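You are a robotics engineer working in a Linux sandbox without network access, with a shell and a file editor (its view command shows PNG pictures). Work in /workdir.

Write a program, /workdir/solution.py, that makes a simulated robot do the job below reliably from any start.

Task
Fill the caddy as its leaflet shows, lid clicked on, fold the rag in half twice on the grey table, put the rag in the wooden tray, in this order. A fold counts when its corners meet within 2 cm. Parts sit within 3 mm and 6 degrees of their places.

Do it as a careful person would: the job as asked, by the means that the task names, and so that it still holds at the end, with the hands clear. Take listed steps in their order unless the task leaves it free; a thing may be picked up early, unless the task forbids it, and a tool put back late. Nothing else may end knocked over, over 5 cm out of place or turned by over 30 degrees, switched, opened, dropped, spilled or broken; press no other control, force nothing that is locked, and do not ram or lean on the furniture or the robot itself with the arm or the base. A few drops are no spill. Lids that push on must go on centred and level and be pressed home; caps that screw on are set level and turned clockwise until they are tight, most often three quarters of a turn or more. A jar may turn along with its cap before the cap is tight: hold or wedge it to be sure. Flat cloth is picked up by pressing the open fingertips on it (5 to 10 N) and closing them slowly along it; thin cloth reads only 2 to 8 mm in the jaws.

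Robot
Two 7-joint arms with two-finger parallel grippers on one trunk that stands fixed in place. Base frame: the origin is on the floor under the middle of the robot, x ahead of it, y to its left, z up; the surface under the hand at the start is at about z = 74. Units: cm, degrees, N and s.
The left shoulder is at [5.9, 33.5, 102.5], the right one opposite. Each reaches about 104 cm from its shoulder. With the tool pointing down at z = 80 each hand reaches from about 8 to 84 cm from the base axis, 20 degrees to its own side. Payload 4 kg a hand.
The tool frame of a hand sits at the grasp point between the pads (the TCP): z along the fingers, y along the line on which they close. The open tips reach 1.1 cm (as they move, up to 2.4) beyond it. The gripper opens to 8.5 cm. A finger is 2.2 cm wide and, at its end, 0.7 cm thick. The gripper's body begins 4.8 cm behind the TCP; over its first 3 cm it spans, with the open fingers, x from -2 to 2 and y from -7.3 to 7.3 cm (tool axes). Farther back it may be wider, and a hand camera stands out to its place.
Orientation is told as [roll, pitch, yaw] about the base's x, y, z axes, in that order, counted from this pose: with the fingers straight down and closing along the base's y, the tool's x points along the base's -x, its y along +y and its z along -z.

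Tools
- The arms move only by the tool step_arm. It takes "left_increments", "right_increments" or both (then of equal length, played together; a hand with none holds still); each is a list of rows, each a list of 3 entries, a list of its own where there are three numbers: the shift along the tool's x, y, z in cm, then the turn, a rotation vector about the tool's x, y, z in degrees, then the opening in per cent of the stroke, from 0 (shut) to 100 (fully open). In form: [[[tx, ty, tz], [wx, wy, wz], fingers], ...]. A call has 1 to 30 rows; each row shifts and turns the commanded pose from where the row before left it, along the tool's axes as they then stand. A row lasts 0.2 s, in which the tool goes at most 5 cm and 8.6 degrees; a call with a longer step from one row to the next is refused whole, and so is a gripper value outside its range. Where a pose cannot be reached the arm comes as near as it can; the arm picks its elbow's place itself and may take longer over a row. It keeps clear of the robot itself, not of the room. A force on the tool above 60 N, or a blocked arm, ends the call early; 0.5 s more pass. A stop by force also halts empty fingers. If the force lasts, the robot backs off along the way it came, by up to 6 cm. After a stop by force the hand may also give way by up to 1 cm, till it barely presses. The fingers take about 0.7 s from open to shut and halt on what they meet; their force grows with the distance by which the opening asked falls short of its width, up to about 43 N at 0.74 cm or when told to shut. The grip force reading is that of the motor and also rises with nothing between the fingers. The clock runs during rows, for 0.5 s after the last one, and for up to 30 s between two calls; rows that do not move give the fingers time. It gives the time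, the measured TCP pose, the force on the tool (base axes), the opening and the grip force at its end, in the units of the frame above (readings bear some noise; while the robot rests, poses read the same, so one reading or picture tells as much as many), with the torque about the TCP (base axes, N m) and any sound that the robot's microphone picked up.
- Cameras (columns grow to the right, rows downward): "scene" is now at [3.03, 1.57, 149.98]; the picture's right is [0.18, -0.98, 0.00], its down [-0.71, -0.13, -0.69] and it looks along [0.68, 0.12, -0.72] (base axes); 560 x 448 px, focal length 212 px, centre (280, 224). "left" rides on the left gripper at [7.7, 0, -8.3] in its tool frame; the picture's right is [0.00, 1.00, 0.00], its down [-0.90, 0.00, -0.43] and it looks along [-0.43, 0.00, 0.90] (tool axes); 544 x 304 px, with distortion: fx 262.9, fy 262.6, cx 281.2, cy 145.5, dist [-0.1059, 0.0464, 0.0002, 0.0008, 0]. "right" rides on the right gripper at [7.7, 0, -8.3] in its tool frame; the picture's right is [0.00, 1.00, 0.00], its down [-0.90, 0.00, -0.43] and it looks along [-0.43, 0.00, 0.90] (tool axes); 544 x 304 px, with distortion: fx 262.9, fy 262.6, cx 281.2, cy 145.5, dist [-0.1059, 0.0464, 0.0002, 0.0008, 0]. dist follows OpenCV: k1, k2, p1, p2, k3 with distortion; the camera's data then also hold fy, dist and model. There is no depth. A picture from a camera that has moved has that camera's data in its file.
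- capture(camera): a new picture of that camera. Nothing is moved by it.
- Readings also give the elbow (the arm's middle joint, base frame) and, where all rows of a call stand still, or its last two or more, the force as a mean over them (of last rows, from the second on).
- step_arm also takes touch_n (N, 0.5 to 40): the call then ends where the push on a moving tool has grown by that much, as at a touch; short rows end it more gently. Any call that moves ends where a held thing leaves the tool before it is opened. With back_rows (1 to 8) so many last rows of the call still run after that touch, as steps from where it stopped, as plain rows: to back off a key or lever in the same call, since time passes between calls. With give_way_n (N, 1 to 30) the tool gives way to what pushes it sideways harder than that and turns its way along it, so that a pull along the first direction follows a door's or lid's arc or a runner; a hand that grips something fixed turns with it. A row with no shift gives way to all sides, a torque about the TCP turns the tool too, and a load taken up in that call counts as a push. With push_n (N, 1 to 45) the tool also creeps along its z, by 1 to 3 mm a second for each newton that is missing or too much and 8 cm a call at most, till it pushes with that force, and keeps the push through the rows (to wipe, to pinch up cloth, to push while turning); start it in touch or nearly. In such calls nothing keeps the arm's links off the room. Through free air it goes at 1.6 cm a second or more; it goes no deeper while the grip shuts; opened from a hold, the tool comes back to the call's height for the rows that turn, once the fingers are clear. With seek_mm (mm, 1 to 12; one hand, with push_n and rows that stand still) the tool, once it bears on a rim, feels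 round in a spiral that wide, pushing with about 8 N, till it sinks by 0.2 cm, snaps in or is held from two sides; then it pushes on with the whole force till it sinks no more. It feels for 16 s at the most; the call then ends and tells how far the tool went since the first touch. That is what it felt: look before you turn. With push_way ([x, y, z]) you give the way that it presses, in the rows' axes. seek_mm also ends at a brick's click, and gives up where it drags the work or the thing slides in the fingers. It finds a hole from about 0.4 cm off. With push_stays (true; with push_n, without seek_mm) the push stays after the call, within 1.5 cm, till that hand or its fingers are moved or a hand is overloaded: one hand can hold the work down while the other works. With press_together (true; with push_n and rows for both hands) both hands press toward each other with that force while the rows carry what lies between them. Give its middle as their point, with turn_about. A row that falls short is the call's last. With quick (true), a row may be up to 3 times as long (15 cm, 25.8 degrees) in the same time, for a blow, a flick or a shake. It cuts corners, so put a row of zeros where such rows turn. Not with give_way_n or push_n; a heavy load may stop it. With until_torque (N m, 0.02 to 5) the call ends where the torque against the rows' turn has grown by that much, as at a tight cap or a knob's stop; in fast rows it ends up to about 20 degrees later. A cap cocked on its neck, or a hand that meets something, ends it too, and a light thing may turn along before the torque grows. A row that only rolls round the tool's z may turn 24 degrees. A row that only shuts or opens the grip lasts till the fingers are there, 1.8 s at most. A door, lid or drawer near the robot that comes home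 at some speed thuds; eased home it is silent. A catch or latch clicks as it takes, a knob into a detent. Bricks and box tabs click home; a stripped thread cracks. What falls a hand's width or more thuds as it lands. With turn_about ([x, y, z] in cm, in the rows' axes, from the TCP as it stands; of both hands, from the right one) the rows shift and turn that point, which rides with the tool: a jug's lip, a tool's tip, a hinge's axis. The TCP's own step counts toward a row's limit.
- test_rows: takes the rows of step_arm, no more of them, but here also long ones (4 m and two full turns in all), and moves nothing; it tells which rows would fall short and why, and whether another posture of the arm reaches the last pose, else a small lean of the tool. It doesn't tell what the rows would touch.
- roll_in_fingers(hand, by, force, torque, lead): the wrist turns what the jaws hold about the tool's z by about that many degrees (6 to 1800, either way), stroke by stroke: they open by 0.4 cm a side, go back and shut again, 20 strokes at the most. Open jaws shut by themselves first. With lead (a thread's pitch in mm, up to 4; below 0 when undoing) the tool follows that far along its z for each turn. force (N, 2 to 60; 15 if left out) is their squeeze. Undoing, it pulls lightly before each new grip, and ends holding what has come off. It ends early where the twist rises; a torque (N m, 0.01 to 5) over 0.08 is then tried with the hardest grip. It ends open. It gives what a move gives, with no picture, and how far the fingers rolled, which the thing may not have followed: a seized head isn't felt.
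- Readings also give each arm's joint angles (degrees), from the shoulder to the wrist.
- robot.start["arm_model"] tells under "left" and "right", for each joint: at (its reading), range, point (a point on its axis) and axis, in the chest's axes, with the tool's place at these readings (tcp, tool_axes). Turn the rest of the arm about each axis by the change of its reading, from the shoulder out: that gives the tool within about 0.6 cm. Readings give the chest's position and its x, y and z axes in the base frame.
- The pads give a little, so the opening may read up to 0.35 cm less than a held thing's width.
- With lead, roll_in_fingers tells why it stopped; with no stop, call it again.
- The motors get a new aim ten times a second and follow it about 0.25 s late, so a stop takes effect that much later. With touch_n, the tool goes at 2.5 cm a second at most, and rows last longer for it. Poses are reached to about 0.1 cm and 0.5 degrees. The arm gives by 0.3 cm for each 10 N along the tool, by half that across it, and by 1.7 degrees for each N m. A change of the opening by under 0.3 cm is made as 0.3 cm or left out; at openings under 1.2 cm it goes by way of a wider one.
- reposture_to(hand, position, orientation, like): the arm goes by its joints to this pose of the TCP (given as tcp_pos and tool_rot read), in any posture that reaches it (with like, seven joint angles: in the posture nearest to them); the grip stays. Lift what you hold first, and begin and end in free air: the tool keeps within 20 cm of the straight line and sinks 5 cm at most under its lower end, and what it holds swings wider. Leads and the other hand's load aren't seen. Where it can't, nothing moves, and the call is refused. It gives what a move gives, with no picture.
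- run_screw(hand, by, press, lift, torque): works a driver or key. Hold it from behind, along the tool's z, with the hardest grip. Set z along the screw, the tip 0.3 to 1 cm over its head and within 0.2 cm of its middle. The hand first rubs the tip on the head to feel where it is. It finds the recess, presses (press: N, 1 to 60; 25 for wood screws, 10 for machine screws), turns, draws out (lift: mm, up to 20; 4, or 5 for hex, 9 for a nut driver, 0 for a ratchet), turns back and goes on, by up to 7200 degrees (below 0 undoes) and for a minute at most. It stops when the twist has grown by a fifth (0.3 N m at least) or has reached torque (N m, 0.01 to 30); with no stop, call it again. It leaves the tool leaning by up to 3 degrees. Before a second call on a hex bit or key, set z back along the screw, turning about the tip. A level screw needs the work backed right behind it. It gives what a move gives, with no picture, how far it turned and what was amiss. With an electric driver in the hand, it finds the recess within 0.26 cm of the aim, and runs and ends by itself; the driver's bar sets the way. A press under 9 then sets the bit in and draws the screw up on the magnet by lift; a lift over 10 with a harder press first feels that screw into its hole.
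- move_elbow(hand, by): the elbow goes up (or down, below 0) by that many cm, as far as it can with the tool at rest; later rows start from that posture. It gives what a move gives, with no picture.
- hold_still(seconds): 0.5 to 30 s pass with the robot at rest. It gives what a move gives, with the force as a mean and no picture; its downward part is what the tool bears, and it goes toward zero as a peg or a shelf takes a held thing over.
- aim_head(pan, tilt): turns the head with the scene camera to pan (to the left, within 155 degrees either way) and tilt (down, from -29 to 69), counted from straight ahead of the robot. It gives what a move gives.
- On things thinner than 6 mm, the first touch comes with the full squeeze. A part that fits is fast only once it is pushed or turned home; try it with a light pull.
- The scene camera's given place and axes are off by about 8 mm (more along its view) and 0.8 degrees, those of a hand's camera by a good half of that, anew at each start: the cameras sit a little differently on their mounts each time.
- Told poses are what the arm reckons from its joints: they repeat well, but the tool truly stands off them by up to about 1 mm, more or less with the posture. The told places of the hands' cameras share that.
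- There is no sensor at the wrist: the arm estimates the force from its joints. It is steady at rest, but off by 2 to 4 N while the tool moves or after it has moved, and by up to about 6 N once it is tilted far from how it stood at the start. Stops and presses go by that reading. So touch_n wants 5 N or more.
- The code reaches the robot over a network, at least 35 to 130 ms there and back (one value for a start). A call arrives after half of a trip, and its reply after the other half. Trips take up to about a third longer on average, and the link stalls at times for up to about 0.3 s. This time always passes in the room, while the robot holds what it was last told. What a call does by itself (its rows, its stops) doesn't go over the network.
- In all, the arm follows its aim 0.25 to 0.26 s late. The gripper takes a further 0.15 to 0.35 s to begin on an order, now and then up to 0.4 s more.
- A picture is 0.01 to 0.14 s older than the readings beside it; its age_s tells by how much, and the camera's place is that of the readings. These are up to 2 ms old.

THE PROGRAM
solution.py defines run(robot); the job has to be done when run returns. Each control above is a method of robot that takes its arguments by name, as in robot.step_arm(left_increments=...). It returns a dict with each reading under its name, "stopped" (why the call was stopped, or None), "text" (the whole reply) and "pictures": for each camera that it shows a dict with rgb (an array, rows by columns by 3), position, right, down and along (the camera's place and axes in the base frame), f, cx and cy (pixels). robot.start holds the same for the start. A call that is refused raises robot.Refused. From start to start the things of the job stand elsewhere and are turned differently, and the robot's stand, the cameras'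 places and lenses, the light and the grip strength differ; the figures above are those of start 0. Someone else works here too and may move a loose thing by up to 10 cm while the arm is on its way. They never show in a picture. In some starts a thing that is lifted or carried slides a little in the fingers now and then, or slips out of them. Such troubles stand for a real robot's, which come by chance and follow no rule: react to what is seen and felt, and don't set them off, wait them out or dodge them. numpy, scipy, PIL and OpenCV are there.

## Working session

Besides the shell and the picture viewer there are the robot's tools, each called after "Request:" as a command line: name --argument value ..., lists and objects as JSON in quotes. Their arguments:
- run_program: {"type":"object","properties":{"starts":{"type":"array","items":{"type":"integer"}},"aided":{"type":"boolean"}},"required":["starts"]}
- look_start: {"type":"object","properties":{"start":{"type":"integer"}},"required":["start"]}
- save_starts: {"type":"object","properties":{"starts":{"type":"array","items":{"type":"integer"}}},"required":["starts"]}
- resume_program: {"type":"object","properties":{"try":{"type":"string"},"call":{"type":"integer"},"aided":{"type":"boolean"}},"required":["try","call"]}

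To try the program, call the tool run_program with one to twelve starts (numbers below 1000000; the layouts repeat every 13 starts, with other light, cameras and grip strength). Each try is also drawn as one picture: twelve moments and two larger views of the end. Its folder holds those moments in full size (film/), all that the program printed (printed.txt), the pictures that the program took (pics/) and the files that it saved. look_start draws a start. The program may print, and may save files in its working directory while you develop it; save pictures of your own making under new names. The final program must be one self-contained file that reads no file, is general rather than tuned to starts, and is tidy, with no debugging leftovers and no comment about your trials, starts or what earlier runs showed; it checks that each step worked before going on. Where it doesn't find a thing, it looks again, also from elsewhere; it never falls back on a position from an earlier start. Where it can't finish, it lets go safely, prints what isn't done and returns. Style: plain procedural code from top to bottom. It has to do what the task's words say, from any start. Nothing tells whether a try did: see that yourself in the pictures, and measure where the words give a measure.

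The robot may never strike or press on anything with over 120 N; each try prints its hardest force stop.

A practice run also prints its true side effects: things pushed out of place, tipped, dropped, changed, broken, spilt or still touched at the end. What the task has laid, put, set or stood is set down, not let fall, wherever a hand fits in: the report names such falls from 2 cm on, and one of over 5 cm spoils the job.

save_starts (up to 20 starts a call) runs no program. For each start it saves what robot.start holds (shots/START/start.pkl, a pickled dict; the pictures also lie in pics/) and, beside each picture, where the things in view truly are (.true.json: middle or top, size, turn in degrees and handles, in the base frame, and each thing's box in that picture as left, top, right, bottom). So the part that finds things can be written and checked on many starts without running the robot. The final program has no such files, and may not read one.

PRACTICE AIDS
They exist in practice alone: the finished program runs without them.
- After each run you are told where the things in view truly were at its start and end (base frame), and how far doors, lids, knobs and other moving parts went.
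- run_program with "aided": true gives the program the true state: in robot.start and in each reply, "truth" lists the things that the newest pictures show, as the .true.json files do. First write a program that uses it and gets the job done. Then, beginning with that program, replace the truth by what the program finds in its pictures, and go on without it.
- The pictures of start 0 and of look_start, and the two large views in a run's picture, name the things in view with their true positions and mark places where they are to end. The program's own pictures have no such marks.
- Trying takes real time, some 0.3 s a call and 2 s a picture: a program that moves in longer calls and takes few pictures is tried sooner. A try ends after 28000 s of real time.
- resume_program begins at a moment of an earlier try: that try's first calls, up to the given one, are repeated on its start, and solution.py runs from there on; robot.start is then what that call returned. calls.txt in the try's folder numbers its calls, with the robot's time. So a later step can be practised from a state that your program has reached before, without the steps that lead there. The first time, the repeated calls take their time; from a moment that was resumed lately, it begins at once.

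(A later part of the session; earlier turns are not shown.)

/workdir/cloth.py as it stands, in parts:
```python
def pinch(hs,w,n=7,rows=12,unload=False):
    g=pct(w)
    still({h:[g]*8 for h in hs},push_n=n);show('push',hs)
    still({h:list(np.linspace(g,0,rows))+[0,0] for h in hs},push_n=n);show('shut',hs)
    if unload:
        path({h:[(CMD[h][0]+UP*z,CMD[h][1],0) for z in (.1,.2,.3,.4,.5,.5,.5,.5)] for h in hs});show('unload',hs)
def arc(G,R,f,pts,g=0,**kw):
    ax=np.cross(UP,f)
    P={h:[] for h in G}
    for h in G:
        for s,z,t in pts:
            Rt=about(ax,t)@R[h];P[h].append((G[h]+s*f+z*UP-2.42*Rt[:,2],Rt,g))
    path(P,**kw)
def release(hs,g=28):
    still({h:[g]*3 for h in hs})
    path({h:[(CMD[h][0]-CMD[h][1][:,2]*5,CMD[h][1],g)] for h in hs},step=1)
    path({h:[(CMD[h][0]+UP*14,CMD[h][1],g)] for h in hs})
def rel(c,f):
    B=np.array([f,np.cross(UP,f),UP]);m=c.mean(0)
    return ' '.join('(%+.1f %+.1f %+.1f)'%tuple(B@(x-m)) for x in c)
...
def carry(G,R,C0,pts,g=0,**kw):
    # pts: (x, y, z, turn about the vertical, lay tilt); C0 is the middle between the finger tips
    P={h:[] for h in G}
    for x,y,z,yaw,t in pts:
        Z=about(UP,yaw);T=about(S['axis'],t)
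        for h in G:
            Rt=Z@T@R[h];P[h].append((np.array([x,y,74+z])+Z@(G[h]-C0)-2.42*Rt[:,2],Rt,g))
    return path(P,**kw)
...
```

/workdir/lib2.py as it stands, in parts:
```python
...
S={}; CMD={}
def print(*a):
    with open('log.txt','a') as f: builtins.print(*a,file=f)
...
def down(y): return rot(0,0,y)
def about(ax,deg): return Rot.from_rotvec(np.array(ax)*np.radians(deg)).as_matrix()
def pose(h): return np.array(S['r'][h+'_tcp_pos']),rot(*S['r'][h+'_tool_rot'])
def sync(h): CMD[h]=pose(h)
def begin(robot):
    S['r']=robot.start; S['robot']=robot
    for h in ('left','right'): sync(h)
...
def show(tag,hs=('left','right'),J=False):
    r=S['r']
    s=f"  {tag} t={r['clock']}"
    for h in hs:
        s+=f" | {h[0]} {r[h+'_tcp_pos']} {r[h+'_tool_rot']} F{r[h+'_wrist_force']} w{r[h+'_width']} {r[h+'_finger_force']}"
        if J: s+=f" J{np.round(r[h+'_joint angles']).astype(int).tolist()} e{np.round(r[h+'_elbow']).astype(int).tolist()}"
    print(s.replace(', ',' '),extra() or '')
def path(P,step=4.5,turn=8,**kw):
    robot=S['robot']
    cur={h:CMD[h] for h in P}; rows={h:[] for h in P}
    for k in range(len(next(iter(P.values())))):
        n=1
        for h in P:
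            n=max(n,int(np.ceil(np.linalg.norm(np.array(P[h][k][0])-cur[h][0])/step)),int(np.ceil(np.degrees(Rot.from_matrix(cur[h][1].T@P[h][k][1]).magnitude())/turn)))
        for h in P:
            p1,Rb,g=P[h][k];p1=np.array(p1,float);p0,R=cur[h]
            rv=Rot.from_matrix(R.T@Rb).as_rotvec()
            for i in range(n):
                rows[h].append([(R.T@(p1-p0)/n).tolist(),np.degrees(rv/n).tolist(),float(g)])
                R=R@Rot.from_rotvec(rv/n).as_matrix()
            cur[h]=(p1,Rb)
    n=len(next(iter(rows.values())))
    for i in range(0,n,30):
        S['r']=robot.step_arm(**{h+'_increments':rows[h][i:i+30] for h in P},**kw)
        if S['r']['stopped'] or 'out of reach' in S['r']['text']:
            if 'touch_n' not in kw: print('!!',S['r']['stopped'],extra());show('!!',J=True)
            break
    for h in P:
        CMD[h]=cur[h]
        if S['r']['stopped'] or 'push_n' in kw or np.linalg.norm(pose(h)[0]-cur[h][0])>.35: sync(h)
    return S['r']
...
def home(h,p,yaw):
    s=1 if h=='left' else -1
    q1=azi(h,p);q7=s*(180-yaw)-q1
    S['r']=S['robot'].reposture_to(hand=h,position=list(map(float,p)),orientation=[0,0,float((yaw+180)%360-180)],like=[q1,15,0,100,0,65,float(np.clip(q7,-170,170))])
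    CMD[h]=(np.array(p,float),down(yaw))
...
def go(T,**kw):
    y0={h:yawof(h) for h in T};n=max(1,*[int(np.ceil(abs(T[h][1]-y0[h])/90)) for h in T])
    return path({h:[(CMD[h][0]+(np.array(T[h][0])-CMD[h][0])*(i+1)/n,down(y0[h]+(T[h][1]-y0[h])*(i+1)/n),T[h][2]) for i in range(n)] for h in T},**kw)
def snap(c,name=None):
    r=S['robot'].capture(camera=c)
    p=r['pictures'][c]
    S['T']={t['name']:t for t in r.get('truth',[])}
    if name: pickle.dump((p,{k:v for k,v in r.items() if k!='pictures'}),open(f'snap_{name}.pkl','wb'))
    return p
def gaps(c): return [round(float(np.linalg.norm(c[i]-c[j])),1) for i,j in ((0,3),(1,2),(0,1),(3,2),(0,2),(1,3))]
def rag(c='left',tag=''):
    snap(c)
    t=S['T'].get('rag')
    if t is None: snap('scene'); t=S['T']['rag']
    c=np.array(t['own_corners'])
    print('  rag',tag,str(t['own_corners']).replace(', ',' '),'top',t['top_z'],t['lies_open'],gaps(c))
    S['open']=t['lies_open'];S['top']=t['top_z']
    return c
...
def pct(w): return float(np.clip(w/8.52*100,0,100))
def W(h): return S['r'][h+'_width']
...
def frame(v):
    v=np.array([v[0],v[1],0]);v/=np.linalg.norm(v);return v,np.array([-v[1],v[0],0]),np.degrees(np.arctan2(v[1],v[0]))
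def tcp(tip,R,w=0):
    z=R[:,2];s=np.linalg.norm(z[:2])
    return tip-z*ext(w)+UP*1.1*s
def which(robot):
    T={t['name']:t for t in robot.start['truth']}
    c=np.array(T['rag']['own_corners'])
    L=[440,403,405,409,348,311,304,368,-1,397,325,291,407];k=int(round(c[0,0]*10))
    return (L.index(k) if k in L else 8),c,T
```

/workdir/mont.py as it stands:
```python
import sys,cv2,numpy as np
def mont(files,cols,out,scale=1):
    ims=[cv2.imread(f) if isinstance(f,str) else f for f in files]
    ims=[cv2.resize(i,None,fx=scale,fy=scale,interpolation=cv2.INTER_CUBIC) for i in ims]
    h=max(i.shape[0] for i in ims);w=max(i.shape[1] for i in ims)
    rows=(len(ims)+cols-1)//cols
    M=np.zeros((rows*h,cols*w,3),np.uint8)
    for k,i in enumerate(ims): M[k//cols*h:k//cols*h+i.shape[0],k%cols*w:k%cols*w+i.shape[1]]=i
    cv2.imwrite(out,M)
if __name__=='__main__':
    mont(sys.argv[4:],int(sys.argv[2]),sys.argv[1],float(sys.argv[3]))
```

View /workdir/start0/pics/000_scene.png

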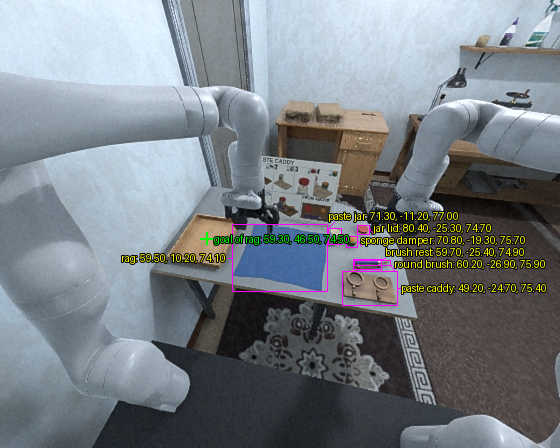

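```bash
cd /workdir && cat shots/0/pics/000_scene.true.json | tr -d ' \n' | sed 's/},{/},\n{/g'; echo; cat grid.py; cat vis0.py; cat kin.py; ls runs | tail -30; nproc
```

```text
{"time_s":0.0,"things":[{"name":"pastecaddy","centre":[49.2,-24.7,75.4],"size":[19.0,11.0,2.8],"yaw":-88.0,"tilt":0,"foot_top_z":[74.0,76.8],"box":[342,271,397,305]},
{"name":"pastejar","centre":[71.3,-11.2,77.0],"size":[5.0,5.0,6.0],"yaw":64.0,"tilt":0,"foot_top_z":[74.0,80.0],"box":[328,228,341,244]},
{"name":"spongedamper","centre":[70.8,-19.3,75.7],"size":[4.2,4.2,3.4],"yaw":-79.0,"tilt":0,"foot_top_z":[74.0,77.4],"box":[346,236,357,247]},
{"name":"roundbrush","centre":[60.2,-26.9,75.9],"size":[15.0,1.4,1.4],"yaw":-76.0,"tilt":15,"foot_top_z":[75.0,76.7],"box":[354,260,390,265]},
{"name":"jarlid","centre":[80.4,-25.3,74.7],"size":[5.2,5.2,1.4],"yaw":-108.0,"tilt":0,"foot_top_z":[74.0,75.4],"box":[357,225,369,234]},
{"name":"rag","centre":[59.5,10.2,74.1],"corners":[[74.1,-8.0,74.1],[74.0,28.2,74.3],[44.0,29.0,74.1],[44.1,-7.2,74.1]],"top_z":74.3,"own_corners":[[44.0,29.0,74.1],[44.1,-7.2,74.1],[74.1,-8.0,74.1],[74.0,28.2,74.3]],"lies_open":1.0,"box":[232,224,327,291]},
{"name":"greytable","top":[70.3,11.0,74.0],"size":[102.0,58.0],"yaw":-90.0},
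{"name":"woodentray","top":[59.3,46.5,74.5],"size":[21.6,25.6],"yaw":-90.0},
{"name":"brushrest","centre":[59.7,-25.4,74.9],"size":[11.0,3.6,1.9],"yaw":-76.0,"tilt":0,"foot_top_z":[74.0,75.9],"box":[353,259,381,269]}]}
import sys,glob
from mont import *
F=[[x for x in sorted(glob.glob(d+'/pics/*.png')) if 'scene' not in x and '/000_' not in x] for d in sorted(glob.glob(sys.argv[1]))]
n=int(sys.argv[2]);F=[f[-n:] for f in F];blank=np.zeros((304,544,3),np.uint8)
mont([f[k] if k<len(f) else blank for k in range(n) for f in F],len(F),'v/a.png',float(sys.argv[3]) if len(sys.argv)>3 else .7)
import numpy as np,cv2,pickle,json
np.set_printoptions(precision=2,suppress=True,linewidth=200)
def project(p,X):
    X=np.asarray(X,float);d=X-p['position'];z=d@p['along'];x=d@p['right']/z;y=d@p['down']/z
    if 'dist' in p:
        k1,k2,p1,p2,k3=p['dist'];r=x*x+y*y;s=1+k1*r+k2*r*r+k3*r**3
        x,y=x*s+2*p1*x*y+p2*(r+2*x*x),y*s+p1*(r+2*y*y)+2*p2*x*y
    return np.stack([p['f']*x+p['cx'],p.get('fy',p['f'])*y+p['cy']],-1)
def ortho(p,c,a,hx,hy,z,s):
    u=np.arange(-hy,hy,1/s);v=np.arange(-hx,hx,1/s);U,V=np.meshgrid(u,v)
    ex=np.array([np.cos(a),np.sin(a)]);ey=np.array([-ex[1],ex[0]])
    X=np.dstack([c[0]-V*ex[0]-U*ey[0],c[1]-V*ex[1]-U*ey[1],U*0+z])
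    q=project(p,X).astype(np.float32)
    return cv2.remap(p['rgb'],q[...,0],q[...,1],cv2.INTER_CUBIC)
def loadpic(f):
    p={k:(np.array(v) if isinstance(v,list) else v) for k,v in json.load(open(f[:-4]+'.json')).items()}
    p['rgb']=cv2.imread(f)[...,::-1].copy();return p
import numpy as np,pickle
from scipy.spatial.transform import Rotation as Rot
M=pickle.load(open('/workdir/shots/0/start.pkl','rb'))['arm_model']
def fk(h,q):
    m=M[h];R=np.eye(3);t=np.zeros(3);pts=[]
    for i in range(7):
        p=np.array(m['point'][i]);pts.append(R@p+t)
        Ri=Rot.from_rotvec(np.array(m['axis'][i])*np.radians(q[i]-m['at'][i])).as_matrix()
        t=t+R@(p-Ri@p);R=R@Ri
    o=np.array([0,0,102.5])
    return R@np.array(m['tcp'])+t+o,R@np.array(m['tool_axes']).T,np.array(pts)+o
if __name__=='__main__':
    np.set_printoptions(precision=1,suppress=True)
    print(fk('left',[-23.3, 30.5, -26.8, 86.3, 15.0, 66.3, 174.1]))
    print(fk('left',[0]*7));print(fk('right',[0]*7))
009_start7
009_start9
010_start10
010_start11
010_start4
010_start5
010_start6
010_start7
011_start10
011_start11
011_start4
011_start5
011_start6
011_start7
012_start0
012_start1
012_start2
012_start4
012_start6
012_start7
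013_start1
013_start10
013_start11
013_start2
013_start3
013_start4
013_start5
013_start6
013_start7
013_start9
2
```

```bash
cd /workdir && cat > cl2.py <<'EOF'
def grab(G,R,w,n=7,tag=''):
    g=pct(w)
    path({h:[(tcp(G[h],R[h],w)+12*UP,R[h],g),(tcp(G[h],R[h],w)+1*UP,R[h],g)] for h in G});show('above',list(G),J=True)
    pinch(list(G),w,n)
    return [W(h) for h in G]
def f1A(c,edge):
    ex,ey,a=frame(c[3]-c[0]+c[2]-c[1]);c[:,2]=74
    home('left',[45,20,100],a+270);home('right',[45,-22,100],a+90)
    R={'left':down(a-90),'right':down(a+90)}
    G={'left':(c[0]+c[3])/2-3*ey-.1*ex,'right':(c[1]+c[2])/2+3*ey-.1*ex}
    ws=grab(G,R,4.5)
    arc(G,R,ex,[(-4,9,0),(-20,16,0)],step=2)
    arc(G,R,ex,[(-20,11,0),(-12,9,0),(-3,5,15),(1,1.2,20)],step=1.5);show('laid',J=True)
    release(list(G));c=rag('left')
    print('= fold1A',ws,c[0]-c[3],c[1]-c[2],S['top'])
    return c
def f1B(c,edge,io=3.5,ic=2.5,t=18,w=4.5):
    ex,ey,a=frame(c[3]-c[0]+c[2]-c[1]);c[:,2]=74
    home('left',[45,20,100],a+180);home('right',[40,-22,100],a+180)
    G={'left':(c[2]+c[3])/2-ic*ex,'right':(c[1]+c[0])/2+io*ex}
    R={'left':about(ey,-t)@down(a+180),'right':about(ey,-6)@down(a+180)}
    path({h:[(tcp(G[h],R[h],w)+16*UP-4*ex,R[h],pct(w))] for h in G})
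    ws=grab(G,R,w)
    G={h:G[h]-1*ex for h in G}
    arc(G,R,ey,[(-4,9,0),(-14,19,0)],step=2);show('lift',J=True)
    c=rag('left');print('= hang1',rel(c,ey),'z %.1f'%(c[:,2].mean()-93))
    arc(G,R,ey,[(-6,14,0),(2,7,10),(9,1.2,20)],step=1.5);show('laid',J=True)
    release(list(G));c=rag('left')
    print('= fold1B',ws,c[0]-c[1],c[3]-c[2],S['top'])
    return c
def comb(G,R,C,edge,T,L,yc,tilt=20,low=10):
    carry(G,R,C,[(edge-3,yc,L+1,T,0)],step=2,turn=5);show('out',J=True)
    carry(G,R,C,[(edge-3,yc,low,T,0),(edge+6,yc,low-2,T,0),(edge+L-3,yc,4.5,T,tilt*.7),(edge+L+3,yc,1.2,T,tilt)],step=1.5);show('laid',J=True)
    f=np.array([1.,0,0])
    c=rag('left','laid');print('= laid',rel(c,f),max(gaps(c)))
    release(list(G))
    c=rag('left','end');print('= end ',rel(c,f),'MAX',max(gaps(c)),'top',S['top'],S['open'],'at',c.mean(0)-[edge,yc,74])
    return c
def f2A(c,edge,yc,w=5,io=1,ic=2.3):
    e=c[0]+c[3]-c[1]-c[2];ex,ey,a=frame([e[1],-e[0]]);m=c.mean(0);m[2]=74
    R={'left':about(ey,7)@down(a+180),'right':about(ey,-16)@down(a+180)}
    G={'right':m+io*ex,'left':m+(14.6-ic)*ex};g=pct(w)
    go({'right':(G['right']-14*ey-8*ex+22*UP,a+180,g),'left':(G['left']+10*ey+22*UP,a+180,g)})
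    path({h:[(tcp(G[h],R[h],w)+18*UP+(10 if h=='left' else -14)*ey,R[h],g)] for h in G})
    ws=grab(G,R,w);C=(G['left']+G['right'])/2;S['axis']=ex
    carry(G,R,C,[(C[0],C[1],4,0,0)],step=.7);carry(G,R,C,[(C[0],C[1],19,0,0)],step=2)
    c=rag('left','hang');print('= hang',ws,[W(h) for h in G],rel(c,-ey),'z %.1f'%(c[:,2].mean()-93))
    return comb(G,R,C,edge,90-a,18,yc)
def f2B(c,edge,yc,w=5,io=2.5,ic=2.5):
    ex,ey,a=frame(c[3]-c[0]+c[2]-c[1]);m=c.mean(0);m[2]=74
    G={'right':m+io*ey,'left':m+(17.6-ic)*ey};g=pct(w)
    R={'left':about(ex,-6)@down(a-90),'right':about(ex,6)@down(a+90)}
    go({'right':(G['right']-12*ey+22*UP,a+90,g),'left':(G['left']+10*ey+22*UP,a+270,g)})
    ws=grab(G,R,w);C=(G['left']+G['right'])/2;S['axis']=ey
    carry(G,R,C,[(C[0],C[1],4,0,0)],step=.7);carry(G,R,C,[(C[0],C[1],16,0,0)],step=2)
    c=rag('left','hang');print('= hang',ws,[W(h) for h in G],rel(c,ex),'z %.1f'%(c[:,2].mean()-90))
    return comb(G,R,C,edge,-a,15,yc)
def views(m):
    go({'right':([35,-30,105],90,50)})
    go({'left':(m+[0,0,22],180,100)});snap('left','top')
    go({'left':(m+[4,-6,10],180,100)});snap('left','near')
EOF
cat > main.py <<'EOF'
def run(robot):
    import os
    begin(robot);k=int(os.getcwd().split('start')[-1])
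    s,c,T=which(robot)
    edge=T['greytable']['top'][0]-29;yc=T['greytable']['top'][1]
    print('== start',k)
    if k<13:
        c=f1B(c,edge);c=f2B(c,edge,yc);m=np.array([edge+11,yc,74])
    else:
        c=f1A(c,edge);c=f2A(c,edge,yc);m=np.array([edge+12,yc,74])
    views(m)
EOF
cat lib2.py cloth.py cl2.py main.py > solution.py
```

```text
(no output)
```

Request:
run_program --starts '[0,1,4,6,7,10,13,14,17,19,20,23]' --aided true

```text
start 0: the program crashed; ended at 0 s after 0 calls; force stops 0; side effects: none; picture: runs/014_start0/film.png
truly, at the start (base frame, cm): paste caddy middle [49.2, -24.7, 75.4], turned -88.0 degrees; paste jar middle [71.3, -11.2, 77.0], turned 64.0 degrees; sponge damper middle [70.8, -19.3, 75.7], turned -79.0 degrees; round brush middle [60.2, -26.9, 75.9], turned -76.0 degrees; jar lid middle [80.4, -25.3, 74.7], turned -108.0 degrees; rag middle [59.5, 10.2, 74.1], its own corners [[44.0, 29.0, 74.1], [44.1, -7.2, 74.1], [74.1, -8.0, 74.1], [74.0, 28.2, 74.3]], 100% lying open; grey table top [70.3, 11.0, 74.0], turned -90.0 degrees; wooden tray top [59.3, 46.5, 74.5], turned -90.0 degrees; brush rest middle [59.7, -25.4, 74.9], turned -76.0 degrees
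truly, at the end (base frame, cm): paste caddy middle [49.2, -24.7, 75.4], turned -88.0 degrees; paste jar middle [71.3, -11.2, 77.0], turned 64.0 degrees; sponge damper middle [70.8, -19.3, 75.7], turned -79.0 degrees; round brush middle [60.2, -26.9, 75.9], turned -76.0 degrees; jar lid middle [80.4, -25.3, 74.7], turned -108.0 degrees; rag middle [59.5, 10.2, 74.1], its own corners [[44.0, 29.0, 74.1], [44.1, -7.2, 74.1], [74.1, -8.0, 74.1], [74.0, 28.2, 74.3]], 100% lying open; grey table top [70.3, 11.0, 74.0], turned -90.0 degrees; wooden tray top [59.3, 46.5, 74.5], turned -90.0 degrees; brush rest middle [59.7, -25.4, 74.9], turned -76.0 degrees
Traceback (most recent call last):
  File "solution.py", line 259, in run
    edge=T['greytable']['top'][0]-29;yc=T['greytable']['top'][1]
         ~^^^^^^^^^^^^^
KeyError: 'greytable'

start 1: the program crashed; ended at 0 s after 0 calls; force stops 0; side effects: none; picture: runs/014_start1/film.png
truly, at the start (base frame, cm): paste caddy middle [46.6, -33.9, 75.4], turned 108.0 degrees; paste jar middle [66.6, -29.0, 77.0], turned 3.0 degrees; sponge damper middle [69.1, -39.9, 75.7], turned -18.0 degrees; round brush middle [59.5, -38.5, 75.9], turned -86.0 degrees; jar lid middle [70.6, -48.4, 74.7], turned 173.0 degrees; rag middle [56.9, -2.7, 74.1], its own corners [[40.3, 15.1, 74.1], [42.6, -21.0, 74.1], [72.6, -19.9, 74.1], [70.3, 16.2, 74.3]], 100% lying open; grey table top [65.3, -4.0, 74.0], turned -90.0 degrees; wooden tray top [54.3, 31.5, 74.5], turned -90.0 degrees; brush rest middle [59.2, -37.1, 74.9], turned -86.0 degrees; wooden tray middle [54.3, 31.5, 75.5], turned -90.0 degrees; leaflet middle [83.3, -3.4, 87.3], turned -89.0 degrees
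truly, at the end (base frame, cm): paste caddy middle [46.6, -33.9, 75.4], turned 108.0 degrees; paste jar middle [66.6, -29.0, 77.0], turned 3.0 degrees; sponge damper middle [69.1, -39.9, 75.7], turned -18.0 degrees; round brush middle [59.5, -38.5, 75.9], turned -86.0 degrees; jar lid middle [70.6, -48.4, 74.7], turned 173.0 degrees; rag middle [56.9, -2.7, 74.1], its own corners [[40.3, 15.1, 74.1], [42.6, -21.0, 74.1], [72.6, -19.9, 74.1], [70.3, 16.2, 74.3]], 100% lying open; grey table top [65.3, -4.0, 74.0], turned -90.0 degrees; wooden tray top [54.3, 31.5, 74.5], turned -90.0 degrees; brush rest middle [59.2, -37.1, 74.9], turned -86.0 degrees; wooden tray middle [54.3, 31.5, 75.5], turned -90.0 degrees; leaflet middle [83.3, -3.4, 87.3], turned -89.0 degrees
Traceback (most recent call last):
  File "solution.py", line 259, in run
    edge=T['greytable']['top'][0]-29;yc=T['greytable']['top'][1]
         ~^^^^^^^^^^^^^
KeyError: 'greytable'

start 4: the program crashed; ended at 0 s after 0 calls; force stops 0; side effects: none; picture: runs/014_start4/film.png
truly, at the start (base frame, cm): paste caddy middle [37.7, -38.2, 75.4], turned 91.0 degrees; paste jar middle [52.9, -26.2, 77.0], turned 166.0 degrees; sponge damper middle [58.3, -37.6, 75.7], turned -145.0 degrees; round brush middle [50.0, -41.5, 75.9], turned -89.0 degrees; jar lid middle [68.3, -46.8, 74.7], turned -25.0 degrees; rag middle [51.4, -1.0, 74.1], its own corners [[34.8, 16.9, 74.1], [37.0, -19.3, 74.1], [67.1, -18.3, 74.1], [64.8, 17.8, 74.3]], 100% lying open; grey table top [60.3, -4.0, 74.0], turned -90.0 degrees; wooden tray top [49.3, 31.5, 74.5], turned -90.0 degrees; brush rest middle [49.8, -40.0, 74.9], turned -89.0 degrees
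truly, at the end (base frame, cm): paste caddy middle [37.7, -38.2, 75.4], turned 91.0 degrees; paste jar middle [52.9, -26.2, 77.0], turned 166.0 degrees; sponge damper middle [58.3, -37.6, 75.7], turned -145.0 degrees; round brush middle [50.0, -41.5, 75.9], turned -89.0 degrees; jar lid middle [68.3, -46.8, 74.7], turned -25.0 degrees; rag middle [51.4, -1.0, 74.1], its own corners [[34.8, 16.9, 74.1], [37.0, -19.3, 74.1], [67.1, -18.3, 74.1], [64.8, 17.8, 74.3]], 100% lying open; grey table top [60.3, -4.0, 74.0], turned -90.0 degrees; wooden tray top [49.3, 31.5, 74.5], turned -90.0 degrees; brush rest middle [49.8, -40.0, 74.9], turned -89.0 degrees
Traceback (most recent call last):
  File "solution.py", line 259, in run
    edge=T['greytable']['top'][0]-29;yc=T['greytable']['top'][1]
         ~^^^^^^^^^^^^^
KeyError: 'greytable'

start 6: the program crashed; ended at 0 s after 0 calls; force stops 0; side effects: none; picture: runs/014_start6/film.png
truly, at the start (base frame, cm): paste caddy middle [34.9, -36.4, 75.4], turned -76.0 degrees; paste jar middle [56.5, -43.9, 77.0], turned 159.0 degrees; sponge damper middle [48.9, -49.3, 75.7], turned 84.0 degrees; round brush middle [51.8, -30.7, 75.9], turned -109.0 degrees; jar lid middle [70.3, -31.9, 74.7], turned -17.0 degrees; rag middle [46.5, -6.0, 74.1], its own corners [[30.4, 12.3, 74.1], [31.6, -23.9, 74.1], [61.6, -23.8, 74.1], [60.4, 12.5, 74.3]], 100% lying open; grey table top [55.3, -4.0, 74.0], turned -90.0 degrees; wooden tray top [44.3, 31.5, 74.5], turned -90.0 degrees; brush rest middle [52.1, -29.2, 74.9], turned -109.0 degrees; leaflet middle [72.6, 1.4, 87.3], turned -87.0 degrees
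truly, at the end (base frame, cm): paste caddy middle [34.9, -36.4, 75.4], turned -76.0 degrees; paste jar middle [56.5, -43.9, 77.0], turned 159.0 degrees; sponge damper middle [48.9, -49.3, 75.7], turned 84.0 degrees; round brush middle [51.8, -30.7, 75.9], turned -109.0 degrees; jar lid middle [70.3, -31.9, 74.7], turned -17.0 degrees; rag middle [46.5, -6.0, 74.1], its own corners [[30.4, 12.3, 74.1], [31.6, -23.9, 74.1], [61.6, -23.8, 74.1], [60.4, 12.5, 74.3]], 100% lying open; grey table top [55.3, -4.0, 74.0], turned -90.0 degrees; wooden tray top [44.3, 31.5, 74.5], turned -90.0 degrees; brush rest middle [52.1, -29.2, 74.9], turned -109.0 degrees; leaflet middle [72.6, 1.4, 87.3], turned -87.0 degrees
Traceback (most recent call last):
  File "solution.py", line 259, in run
    edge=T['greytable']['top'][0]-29;yc=T['greytable']['top'][1]
         ~^^^^^^^^^^^^^
KeyError: 'greytable'

start 7: the program crashed; ended at 0 s after 0 calls; force stops 0; side effects: none; picture: runs/014_start7/film.png
truly, at the start (base frame, cm): paste caddy middle [42.2, -37.1, 75.4], turned -98.0 degrees; paste jar middle [69.2, -37.2, 77.0], turned -102.0 degrees; sponge damper middle [78.5, -35.5, 75.7], turned 82.0 degrees; round brush middle [60.6, -34.1, 75.9], turned -71.0 degrees; jar lid middle [68.1, -47.2, 74.7], turned -97.0 degrees; rag middle [50.2, -5.3, 74.1], its own corners [[36.8, 15.0, 74.1], [33.0, -21.0, 74.1], [62.8, -24.9, 74.1], [66.5, 11.0, 74.3]], 100% lying open; grey table top [60.3, -4.0, 74.0], turned -90.0 degrees; wooden tray top [49.3, 31.5, 74.5], turned -90.0 degrees; brush rest middle [59.9, -32.8, 74.9], turned -71.0 degrees; wooden tray middle [49.3, 31.5, 75.5], turned -90.0 degrees; leaflet middle [77.3, -3.6, 87.3], turned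 -91.0 degrees
truly, at the end (base frame, cm): paste caddy middle [42.2, -37.1, 75.4], turned -98.0 degrees; paste jar middle [69.2, -37.2, 77.0], turned -102.0 degrees; sponge damper middle [78.5, -35.5, 75.7], turned 82.0 degrees; round brush middle [60.6, -34.1, 75.9], turned -71.0 degrees; jar lid middle [68.1, -47.2, 74.7], turned -97.0 degrees; rag middle [50.2, -5.3, 74.1], its own corners [[36.8, 15.0, 74.1], [33.0, -21.0, 74.1], [62.8, -24.9, 74.1], [66.5, 11.0, 74.3]], 100% lying open; grey table top [60.3, -4.0, 74.0], turned -90.0 degrees; wooden tray top [49.3, 31.5, 74.5], turned -90.0 degrees; brush rest middle [59.9, -32.8, 74.9], turned -71.0 degrees; wooden tray middle [49.3, 31.5, 75.5], turned -90.0 degrees; leaflet middle [77.3, -3.6, 87.3], turned -91.0 degrees
Traceback (most recent call last):
  File "solution.py", line 259, in run
    edge=T['greytable']['top'][0]-29;yc=T['greytable']['top'][1]
         ~^^^^^^^^^^^^^
KeyError: 'greytable'

start 10: the program crashed; ended at 0 s after 0 calls; force stops 0; side effects: none; picture: runs/014_start10/film.png
truly, at the start (base frame, cm): paste caddy middle [40.3, -34.6, 75.4], turned -56.0 degrees; paste jar middle [64.2, -27.8, 77.0], turned -100.0 degrees; sponge damper middle [69.5, -37.4, 75.7], turned -107.0 degrees; round brush middle [54.0, -28.5, 75.9], turned -90.0 degrees; jar lid middle [59.9, -37.3, 74.7], turned -167.0 degrees; rag middle [48.5, 6.7, 74.1], its own corners [[32.5, 25.1, 74.1], [33.6, -11.1, 74.1], [63.6, -11.1, 74.1], [62.5, 25.1, 74.3]], 100% lying open; grey table top [60.3, 6.0, 74.0], turned -90.0 degrees; wooden tray top [49.3, 41.5, 74.5], turned -90.0 degrees; leaflet middle [77.8, 0.9, 87.3], turned -91.0 degrees; brush rest middle [53.8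, -27.0, 74.9], turned -90.0 degrees
truly, at the end (base frame, cm): paste caddy middle [40.3, -34.6, 75.4], turned -56.0 degrees; paste jar middle [64.2, -27.8, 77.0], turned -100.0 degrees; sponge damper middle [69.5, -37.4, 75.7], turned -107.0 degrees; round brush middle [54.0, -28.5, 75.9], turned -90.0 degrees; jar lid middle [59.9, -37.3, 74.7], turned -167.0 degrees; rag middle [48.5, 6.7, 74.1], its own corners [[32.5, 25.1, 74.1], [33.6, -11.1, 74.1], [63.6, -11.1, 74.1], [62.5, 25.1, 74.3]], 100% lying open; grey table top [60.3, 6.0, 74.0], turned -90.0 degrees; wooden tray top [49.3, 41.5, 74.5], turned -90.0 degrees; leaflet middle [77.8, 0.9, 87.3], turned -91.0 degrees; brush rest middle [53.8, -27.0, 74.9], turned -90.0 degrees
Traceback (most recent call last):
  File "solution.py", line 259, in run
    edge=T['greytable']['top'][0]-29;yc=T['greytable']['top'][1]
         ~^^^^^^^^^^^^^
KeyError: 'greytable'

start 13: the program crashed; ended at 0 s after 0 calls; force stops 0; side effects: none; picture: runs/014_start13/film.png
truly, at the start (base frame, cm): paste caddy middle [49.2, -24.7, 75.4], turned -88.0 degrees; paste jar middle [71.3, -11.2, 77.0], turned 64.0 degrees; sponge damper middle [70.8, -19.3, 75.7], turned -79.0 degrees; round brush middle [60.2, -26.8, 75.9], turned -76.0 degrees; jar lid middle [80.4, -25.3, 74.7], turned -108.0 degrees; rag middle [59.5, 10.2, 74.1], its own corners [[44.0, 29.0, 74.1], [44.1, -7.2, 74.1], [74.1, -8.0, 74.1], [74.0, 28.2, 74.3]], 100% lying open; grey table top [70.3, 11.0, 74.0], turned -90.0 degrees; wooden tray top [59.3, 46.5, 74.5], turned -90.0 degrees; brush rest middle [59.7, -25.4, 74.9], turned -76.0 degrees; leaflet middle [88.9, 11.3, 87.3], turned -91.0 degrees; wooden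 tray middle [59.3, 46.5, 75.5], turned -90.0 degrees
truly, at the end (base frame, cm): paste caddy middle [49.2, -24.7, 75.4], turned -88.0 degrees; paste jar middle [71.3, -11.2, 77.0], turned 64.0 degrees; sponge damper middle [70.8, -19.3, 75.7], turned -79.0 degrees; round brush middle [60.2, -26.8, 75.9], turned -76.0 degrees; jar lid middle [80.4, -25.3, 74.7], turned -108.0 degrees; rag middle [59.5, 10.2, 74.1], its own corners [[44.0, 29.0, 74.1], [44.1, -7.2, 74.1], [74.1, -8.0, 74.1], [74.0, 28.2, 74.3]], 100% lying open; grey table top [70.3, 11.0, 74.0], turned -90.0 degrees; wooden tray top [59.3, 46.5, 74.5], turned -90.0 degrees; brush rest middle [59.7, -25.4, 74.9], turned -76.0 degrees; leaflet middle [88.9, 11.3, 87.3], turned -91.0 degrees; wooden tray middle [59.3, 46.5, 75.5], turned -90.0 degrees
Traceback (most recent call last):
  File "solution.py", line 259, in run
    edge=T['greytable']['top'][0]-29;yc=T['greytable']['top'][1]
         ~^^^^^^^^^^^^^
KeyError: 'greytable'

start 14: the program crashed; ended at 0 s after 0 calls; force stops 0; side effects: none; picture: runs/014_start14/film.png
truly, at the start (base frame, cm): paste caddy middle [46.6, -33.9, 75.4], turned 108.0 degrees; paste jar middle [66.6, -29.0, 77.0], turned 3.0 degrees; sponge damper middle [69.1, -40.0, 75.7], turned -18.0 degrees; round brush middle [59.5, -38.6, 75.9], turned -86.0 degrees; jar lid middle [70.6, -48.4, 74.7], turned 173.0 degrees; rag middle [56.9, -2.7, 74.1], its own corners [[40.3, 15.1, 74.1], [42.6, -21.0, 74.1], [72.6, -20.0, 74.1], [70.3, 16.2, 74.3]], 100% lying open; grey table top [65.3, -4.0, 74.0], turned -90.0 degrees; wooden tray top [54.3, 31.5, 74.5], turned -90.0 degrees; brush rest middle [59.2, -37.1, 74.9], turned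 -86.0 degrees; leaflet middle [83.3, -3.4, 87.3], turned -89.0 degrees; wooden tray middle [54.3, 31.5, 75.5], turned -90.0 degrees
truly, at the end (base frame, cm): paste caddy middle [46.6, -33.9, 75.4], turned 108.0 degrees; paste jar middle [66.6, -29.0, 77.0], turned 3.0 degrees; sponge damper middle [69.1, -40.0, 75.7], turned -18.0 degrees; round brush middle [59.5, -38.6, 75.9], turned -86.0 degrees; jar lid middle [70.6, -48.4, 74.7], turned 173.0 degrees; rag middle [56.9, -2.7, 74.1], its own corners [[40.3, 15.1, 74.1], [42.6, -21.0, 74.1], [72.6, -20.0, 74.1], [70.3, 16.2, 74.3]], 100% lying open; grey table top [65.3, -4.0, 74.0], turned -90.0 degrees; wooden tray top [54.3, 31.5, 74.5], turned -90.0 degrees; brush rest middle [59.2, -37.1, 74.9], turned -86.0 degrees; leaflet middle [83.3, -3.4, 87.3], turned -89.0 degrees; wooden tray middle [54.3, 31.5, 75.5], turned -90.0 degrees
Traceback (most recent call last):
  File "solution.py", line 259, in run
    edge=T['greytable']['top'][0]-29;yc=T['greytable']['top'][1]
         ~^^^^^^^^^^^^^
KeyError: 'greytable'

start 17: the program crashed; ended at 0 s after 0 calls; force stops 0; side effects: none; picture: runs/014_start17/film.png
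truly, at the start (base frame, cm): paste caddy middle [37.7, -38.2, 75.4], turned 91.0 degrees; paste jar middle [52.9, -26.2, 77.0], turned 166.0 degrees; sponge damper middle [58.3, -37.6, 75.7], turned -145.0 degrees; round brush middle [50.0, -41.5, 75.9], turned -89.0 degrees; jar lid middle [68.3, -46.8, 74.7], turned -25.0 degrees; rag middle [51.4, -1.0, 74.1], its own corners [[34.8, 16.9, 74.1], [37.0, -19.3, 74.1], [67.1, -18.3, 74.1], [64.8, 17.8, 74.3]], 100% lying open; grey table top [60.3, -4.0, 74.0], turned -90.0 degrees; wooden tray top [49.3, 31.5, 74.5], turned -90.0 degrees; brush rest middle [49.8, -40.0, 74.9], turned -89.0 degrees
truly, at the end (base frame, cm): paste caddy middle [37.7, -38.2, 75.4], turned 91.0 degrees; paste jar middle [52.9, -26.2, 77.0], turned 166.0 degrees; sponge damper middle [58.3, -37.6, 75.7], turned -145.0 degrees; round brush middle [50.0, -41.5, 75.9], turned -89.0 degrees; jar lid middle [68.3, -46.8, 74.7], turned -25.0 degrees; rag middle [51.4, -1.0, 74.1], its own corners [[34.8, 16.9, 74.1], [37.0, -19.3, 74.1], [67.1, -18.3, 74.1], [64.8, 17.8, 74.3]], 100% lying open; grey table top [60.3, -4.0, 74.0], turned -90.0 degrees; wooden tray top [49.3, 31.5, 74.5], turned -90.0 degrees; brush rest middle [49.8, -40.0, 74.9], turned -89.0 degrees
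Traceback (most recent call last):
  File "solution.py", line 259, in run
    edge=T['greytable']['top'][0]-29;yc=T['greytable']['top'][1]
         ~^^^^^^^^^^^^^
KeyError: 'greytable'

start 19: the program crashed; ended at 0 s after 0 calls; force stops 0; side effects: none; picture: runs/014_start19/film.png
truly, at the start (base frame, cm): paste caddy middle [34.9, -36.4, 75.4], turned -76.0 degrees; paste jar middle [56.5, -43.9, 77.0], turned 159.0 degrees; sponge damper middle [48.9, -49.3, 75.7], turned 84.0 degrees; round brush middle [51.8, -30.7, 75.9], turned -109.0 degrees; jar lid middle [70.3, -31.9, 74.7], turned -17.0 degrees; rag middle [46.5, -6.0, 74.1], its own corners [[30.4, 12.3, 74.1], [31.6, -23.9, 74.1], [61.6, -23.8, 74.1], [60.4, 12.5, 74.3]], 100% lying open; grey table top [55.3, -4.0, 74.0], turned -90.0 degrees; wooden tray top [44.3, 31.5, 74.5], turned -90.0 degrees; leaflet middle [72.6, 1.4, 87.3], turned -87.0 degrees; brush rest middle [52.1, -29.2, 74.9], turned -109.0 degrees; wooden tray middle [44.3, 31.5, 75.5], turned -90.0 degrees
truly, at the end (base frame, cm): paste caddy middle [34.9, -36.4, 75.4], turned -76.0 degrees; paste jar middle [56.5, -43.9, 77.0], turned 159.0 degrees; sponge damper middle [48.9, -49.3, 75.7], turned 84.0 degrees; round brush middle [51.8, -30.7, 75.9], turned -109.0 degrees; jar lid middle [70.3, -31.9, 74.7], turned -17.0 degrees; rag middle [46.5, -6.0, 74.1], its own corners [[30.4, 12.3, 74.1], [31.6, -23.9, 74.1], [61.6, -23.8, 74.1], [60.4, 12.5, 74.3]], 100% lying open; grey table top [55.3, -4.0, 74.0], turned -90.0 degrees; wooden tray top [44.3, 31.5, 74.5], turned -90.0 degrees; leaflet middle [72.6, 1.4, 87.3], turned -87.0 degrees; brush rest middle [52.1, -29.2, 74.9], turned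 -109.0 degrees; wooden tray middle [44.3, 31.5, 75.5], turned -90.0 degrees
Traceback (most recent call last):
  File "solution.py", line 259, in run
    edge=T['greytable']['top'][0]-29;yc=T['greytable']['top'][1]
         ~^^^^^^^^^^^^^
KeyError: 'greytable'

start 20: the program crashed; ended at 0 s after 0 calls; force stops 0; side effects: none; picture: runs/014_start20/film.png
truly, at the start (base frame, cm): paste caddy middle [42.2, -37.1, 75.4], turned -98.0 degrees; paste jar middle [69.2, -37.2, 77.0], turned -102.0 degrees; sponge damper middle [78.5, -35.5, 75.7], turned 82.0 degrees; round brush middle [60.6, -34.1, 75.9], turned -71.0 degrees; jar lid middle [68.1, -47.2, 74.7], turned -97.0 degrees; rag middle [50.2, -5.3, 74.1], its own corners [[36.8, 15.0, 74.1], [33.0, -21.0, 74.1], [62.8, -24.9, 74.1], [66.5, 11.0, 74.3]], 100% lying open; grey table top [60.3, -4.0, 74.0], turned -90.0 degrees; wooden tray top [49.3, 31.5, 74.5], turned -90.0 degrees; brush rest middle [59.9, -32.8, 74.9], turned -71.0 degrees; wooden tray middle [49.3, 31.5, 75.5], turned -90.0 degrees; leaflet middle [77.3, -3.6, 87.3], turned -91.0 degrees
truly, at the end (base frame, cm): paste caddy middle [42.2, -37.1, 75.4], turned -98.0 degrees; paste jar middle [69.2, -37.2, 77.0], turned -102.0 degrees; sponge damper middle [78.5, -35.5, 75.7], turned 82.0 degrees; round brush middle [60.6, -34.1, 75.9], turned -71.0 degrees; jar lid middle [68.1, -47.2, 74.7], turned -97.0 degrees; rag middle [50.2, -5.3, 74.1], its own corners [[36.8, 15.0, 74.1], [33.0, -21.0, 74.1], [62.8, -24.9, 74.1], [66.5, 11.0, 74.3]], 100% lying open; grey table top [60.3, -4.0, 74.0], turned -90.0 degrees; wooden tray top [49.3, 31.5, 74.5], turned -90.0 degrees; brush rest middle [59.9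, -32.8, 74.9], turned -71.0 degrees; wooden tray middle [49.3, 31.5, 75.5], turned -90.0 degrees; leaflet middle [77.3, -3.6, 87.3], turned -91.0 degrees
Traceback (most recent call last):
  File "solution.py", line 259, in run
    edge=T['greytable']['top'][0]-29;yc=T['greytable']['top'][1]
         ~^^^^^^^^^^^^^
KeyError: 'greytable'

start 23: the program crashed; ended at 0 s after 0 calls; force stops 0; side effects: none; picture: runs/014_start23/film.png
truly, at the start (base frame, cm): paste caddy middle [40.3, -34.6, 75.4], turned -56.0 degrees; paste jar middle [64.2, -27.8, 77.0], turned -100.0 degrees; sponge damper middle [69.5, -37.4, 75.7], turned -107.0 degrees; round brush middle [54.0, -28.5, 75.9], turned -90.0 degrees; jar lid middle [59.9, -37.3, 74.7], turned -167.0 degrees; rag middle [48.5, 6.7, 74.1], its own corners [[32.5, 25.1, 74.1], [33.6, -11.1, 74.1], [63.6, -11.1, 74.1], [62.5, 25.1, 74.3]], 100% lying open; grey table top [60.3, 6.0, 74.0], turned -90.0 degrees; wooden tray top [49.3, 41.5, 74.5], turned -90.0 degrees; brush rest middle [53.8, -27.0, 74.9], turned -90.0 degrees; leaflet middle [77.8, 0.9, 87.3], turned -91.0 degrees
truly, at the end (base frame, cm): paste caddy middle [40.3, -34.6, 75.4], turned -56.0 degrees; paste jar middle [64.2, -27.8, 77.0], turned -100.0 degrees; sponge damper middle [69.5, -37.4, 75.7], turned -107.0 degrees; round brush middle [54.0, -28.5, 75.9], turned -90.0 degrees; jar lid middle [59.9, -37.3, 74.7], turned -167.0 degrees; rag middle [48.5, 6.7, 74.1], its own corners [[32.5, 25.1, 74.1], [33.6, -11.1, 74.1], [63.6, -11.1, 74.1], [62.5, 25.1, 74.3]], 100% lying open; grey table top [60.3, 6.0, 74.0], turned -90.0 degrees; wooden tray top [49.3, 41.5, 74.5], turned -90.0 degrees; brush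 rest middle [53.8, -27.0, 74.9], turned -90.0 degrees; leaflet middle [77.8, 0.9, 87.3], turned -91.0 degrees
Traceback (most recent call last):
  File "solution.py", line 259, in run
    edge=T['greytable']['top'][0]-29;yc=T['greytable']['top'][1]
         ~^^^^^^^^^^^^^
KeyError: 'greytable'
```

```bash
cd /workdir && sed -i "s/greytable/grey table/g" main.py && cat > mock.py <<'EOF'
import sys,os,pickle,json,runpy,copy,numpy as np
from scipy.spatial.transform import Rotation as Rot
R0=np.diag([-1.,1,-1])
class Refused(Exception): pass
class M:
    Refused=Refused
    def __init__(s,k):
        s.start=pickle.load(open(f'/workdir/shots/{k%13}/start.pkl','rb'))
        s.truth=json.load(open(f'/workdir/shots/{k%13}/pics/000_scene.true.json'))['things'];s.start['truth']=s.truth
        s.r=copy.deepcopy(s.start);s.r['text']='';s.r['stopped']=None
    def step_arm(s,**kw):
        n=set()
        for h in ('left','right'):
            rows=kw.get(h+'_increments')
            if rows is None: continue
            json.dumps(rows);assert 1<=len(rows)<=30;n.add(len(rows))
            p=np.array(s.r[h+'_tcp_pos']);R=Rot.from_euler('xyz',s.r[h+'_tool_rot'],degrees=True).as_matrix()@R0
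            for t,w,g in rows:
                q=3 if kw.get('quick') else 1
                assert np.linalg.norm(t)<=5*q and np.linalg.norm(w)<=8.6*q and 0<=g<=100,(t,w,g)
                p=p+R@t;R=R@Rot.from_rotvec(w,degrees=True).as_matrix()
            s.r[h+'_tcp_pos']=p.round(2).tolist();s.r[h+'_tool_rot']=Rot.from_matrix(R@R0).as_euler('xyz',degrees=True).round(1).tolist();s.r[h+'_width']=round(max(.4,g*.0852),2)
        assert len(n)==1
        s.r['clock']=round(s.r['clock']+.5+.2*n.pop(),1)
        return copy.copy(s.r)
    def reposture_to(s,hand,position,orientation,like=None):
        json.dumps([position,orientation,like]);s.r[hand+'_tcp_pos']=position;s.r[hand+'_tool_rot']=orientation
        if like: s.r[hand+'_joint angles']=like
        return copy.copy(s.r)
    def capture(s,camera): return copy.copy(s.r)
    def __getattr__(s,n): return lambda **kw: copy.copy(s.r)
for k in sys.argv[1:]:
    d=f'/tmp/mock_start{k}';os.makedirs(d,exist_ok=True);os.chdir(d)
    if os.path.exists('log.txt'): os.remove('log.txt')
    m=M(int(k));runpy.run_path('/workdir/solution.py')['run'](m);print('mock ok',k,m.r['clock'])
EOF
cat lib2.py cloth.py cl2.py main.py > solution.py; python3 mock.py 0 13
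```

```text
mock ok 0 53.1
mock ok 13 57.7
```

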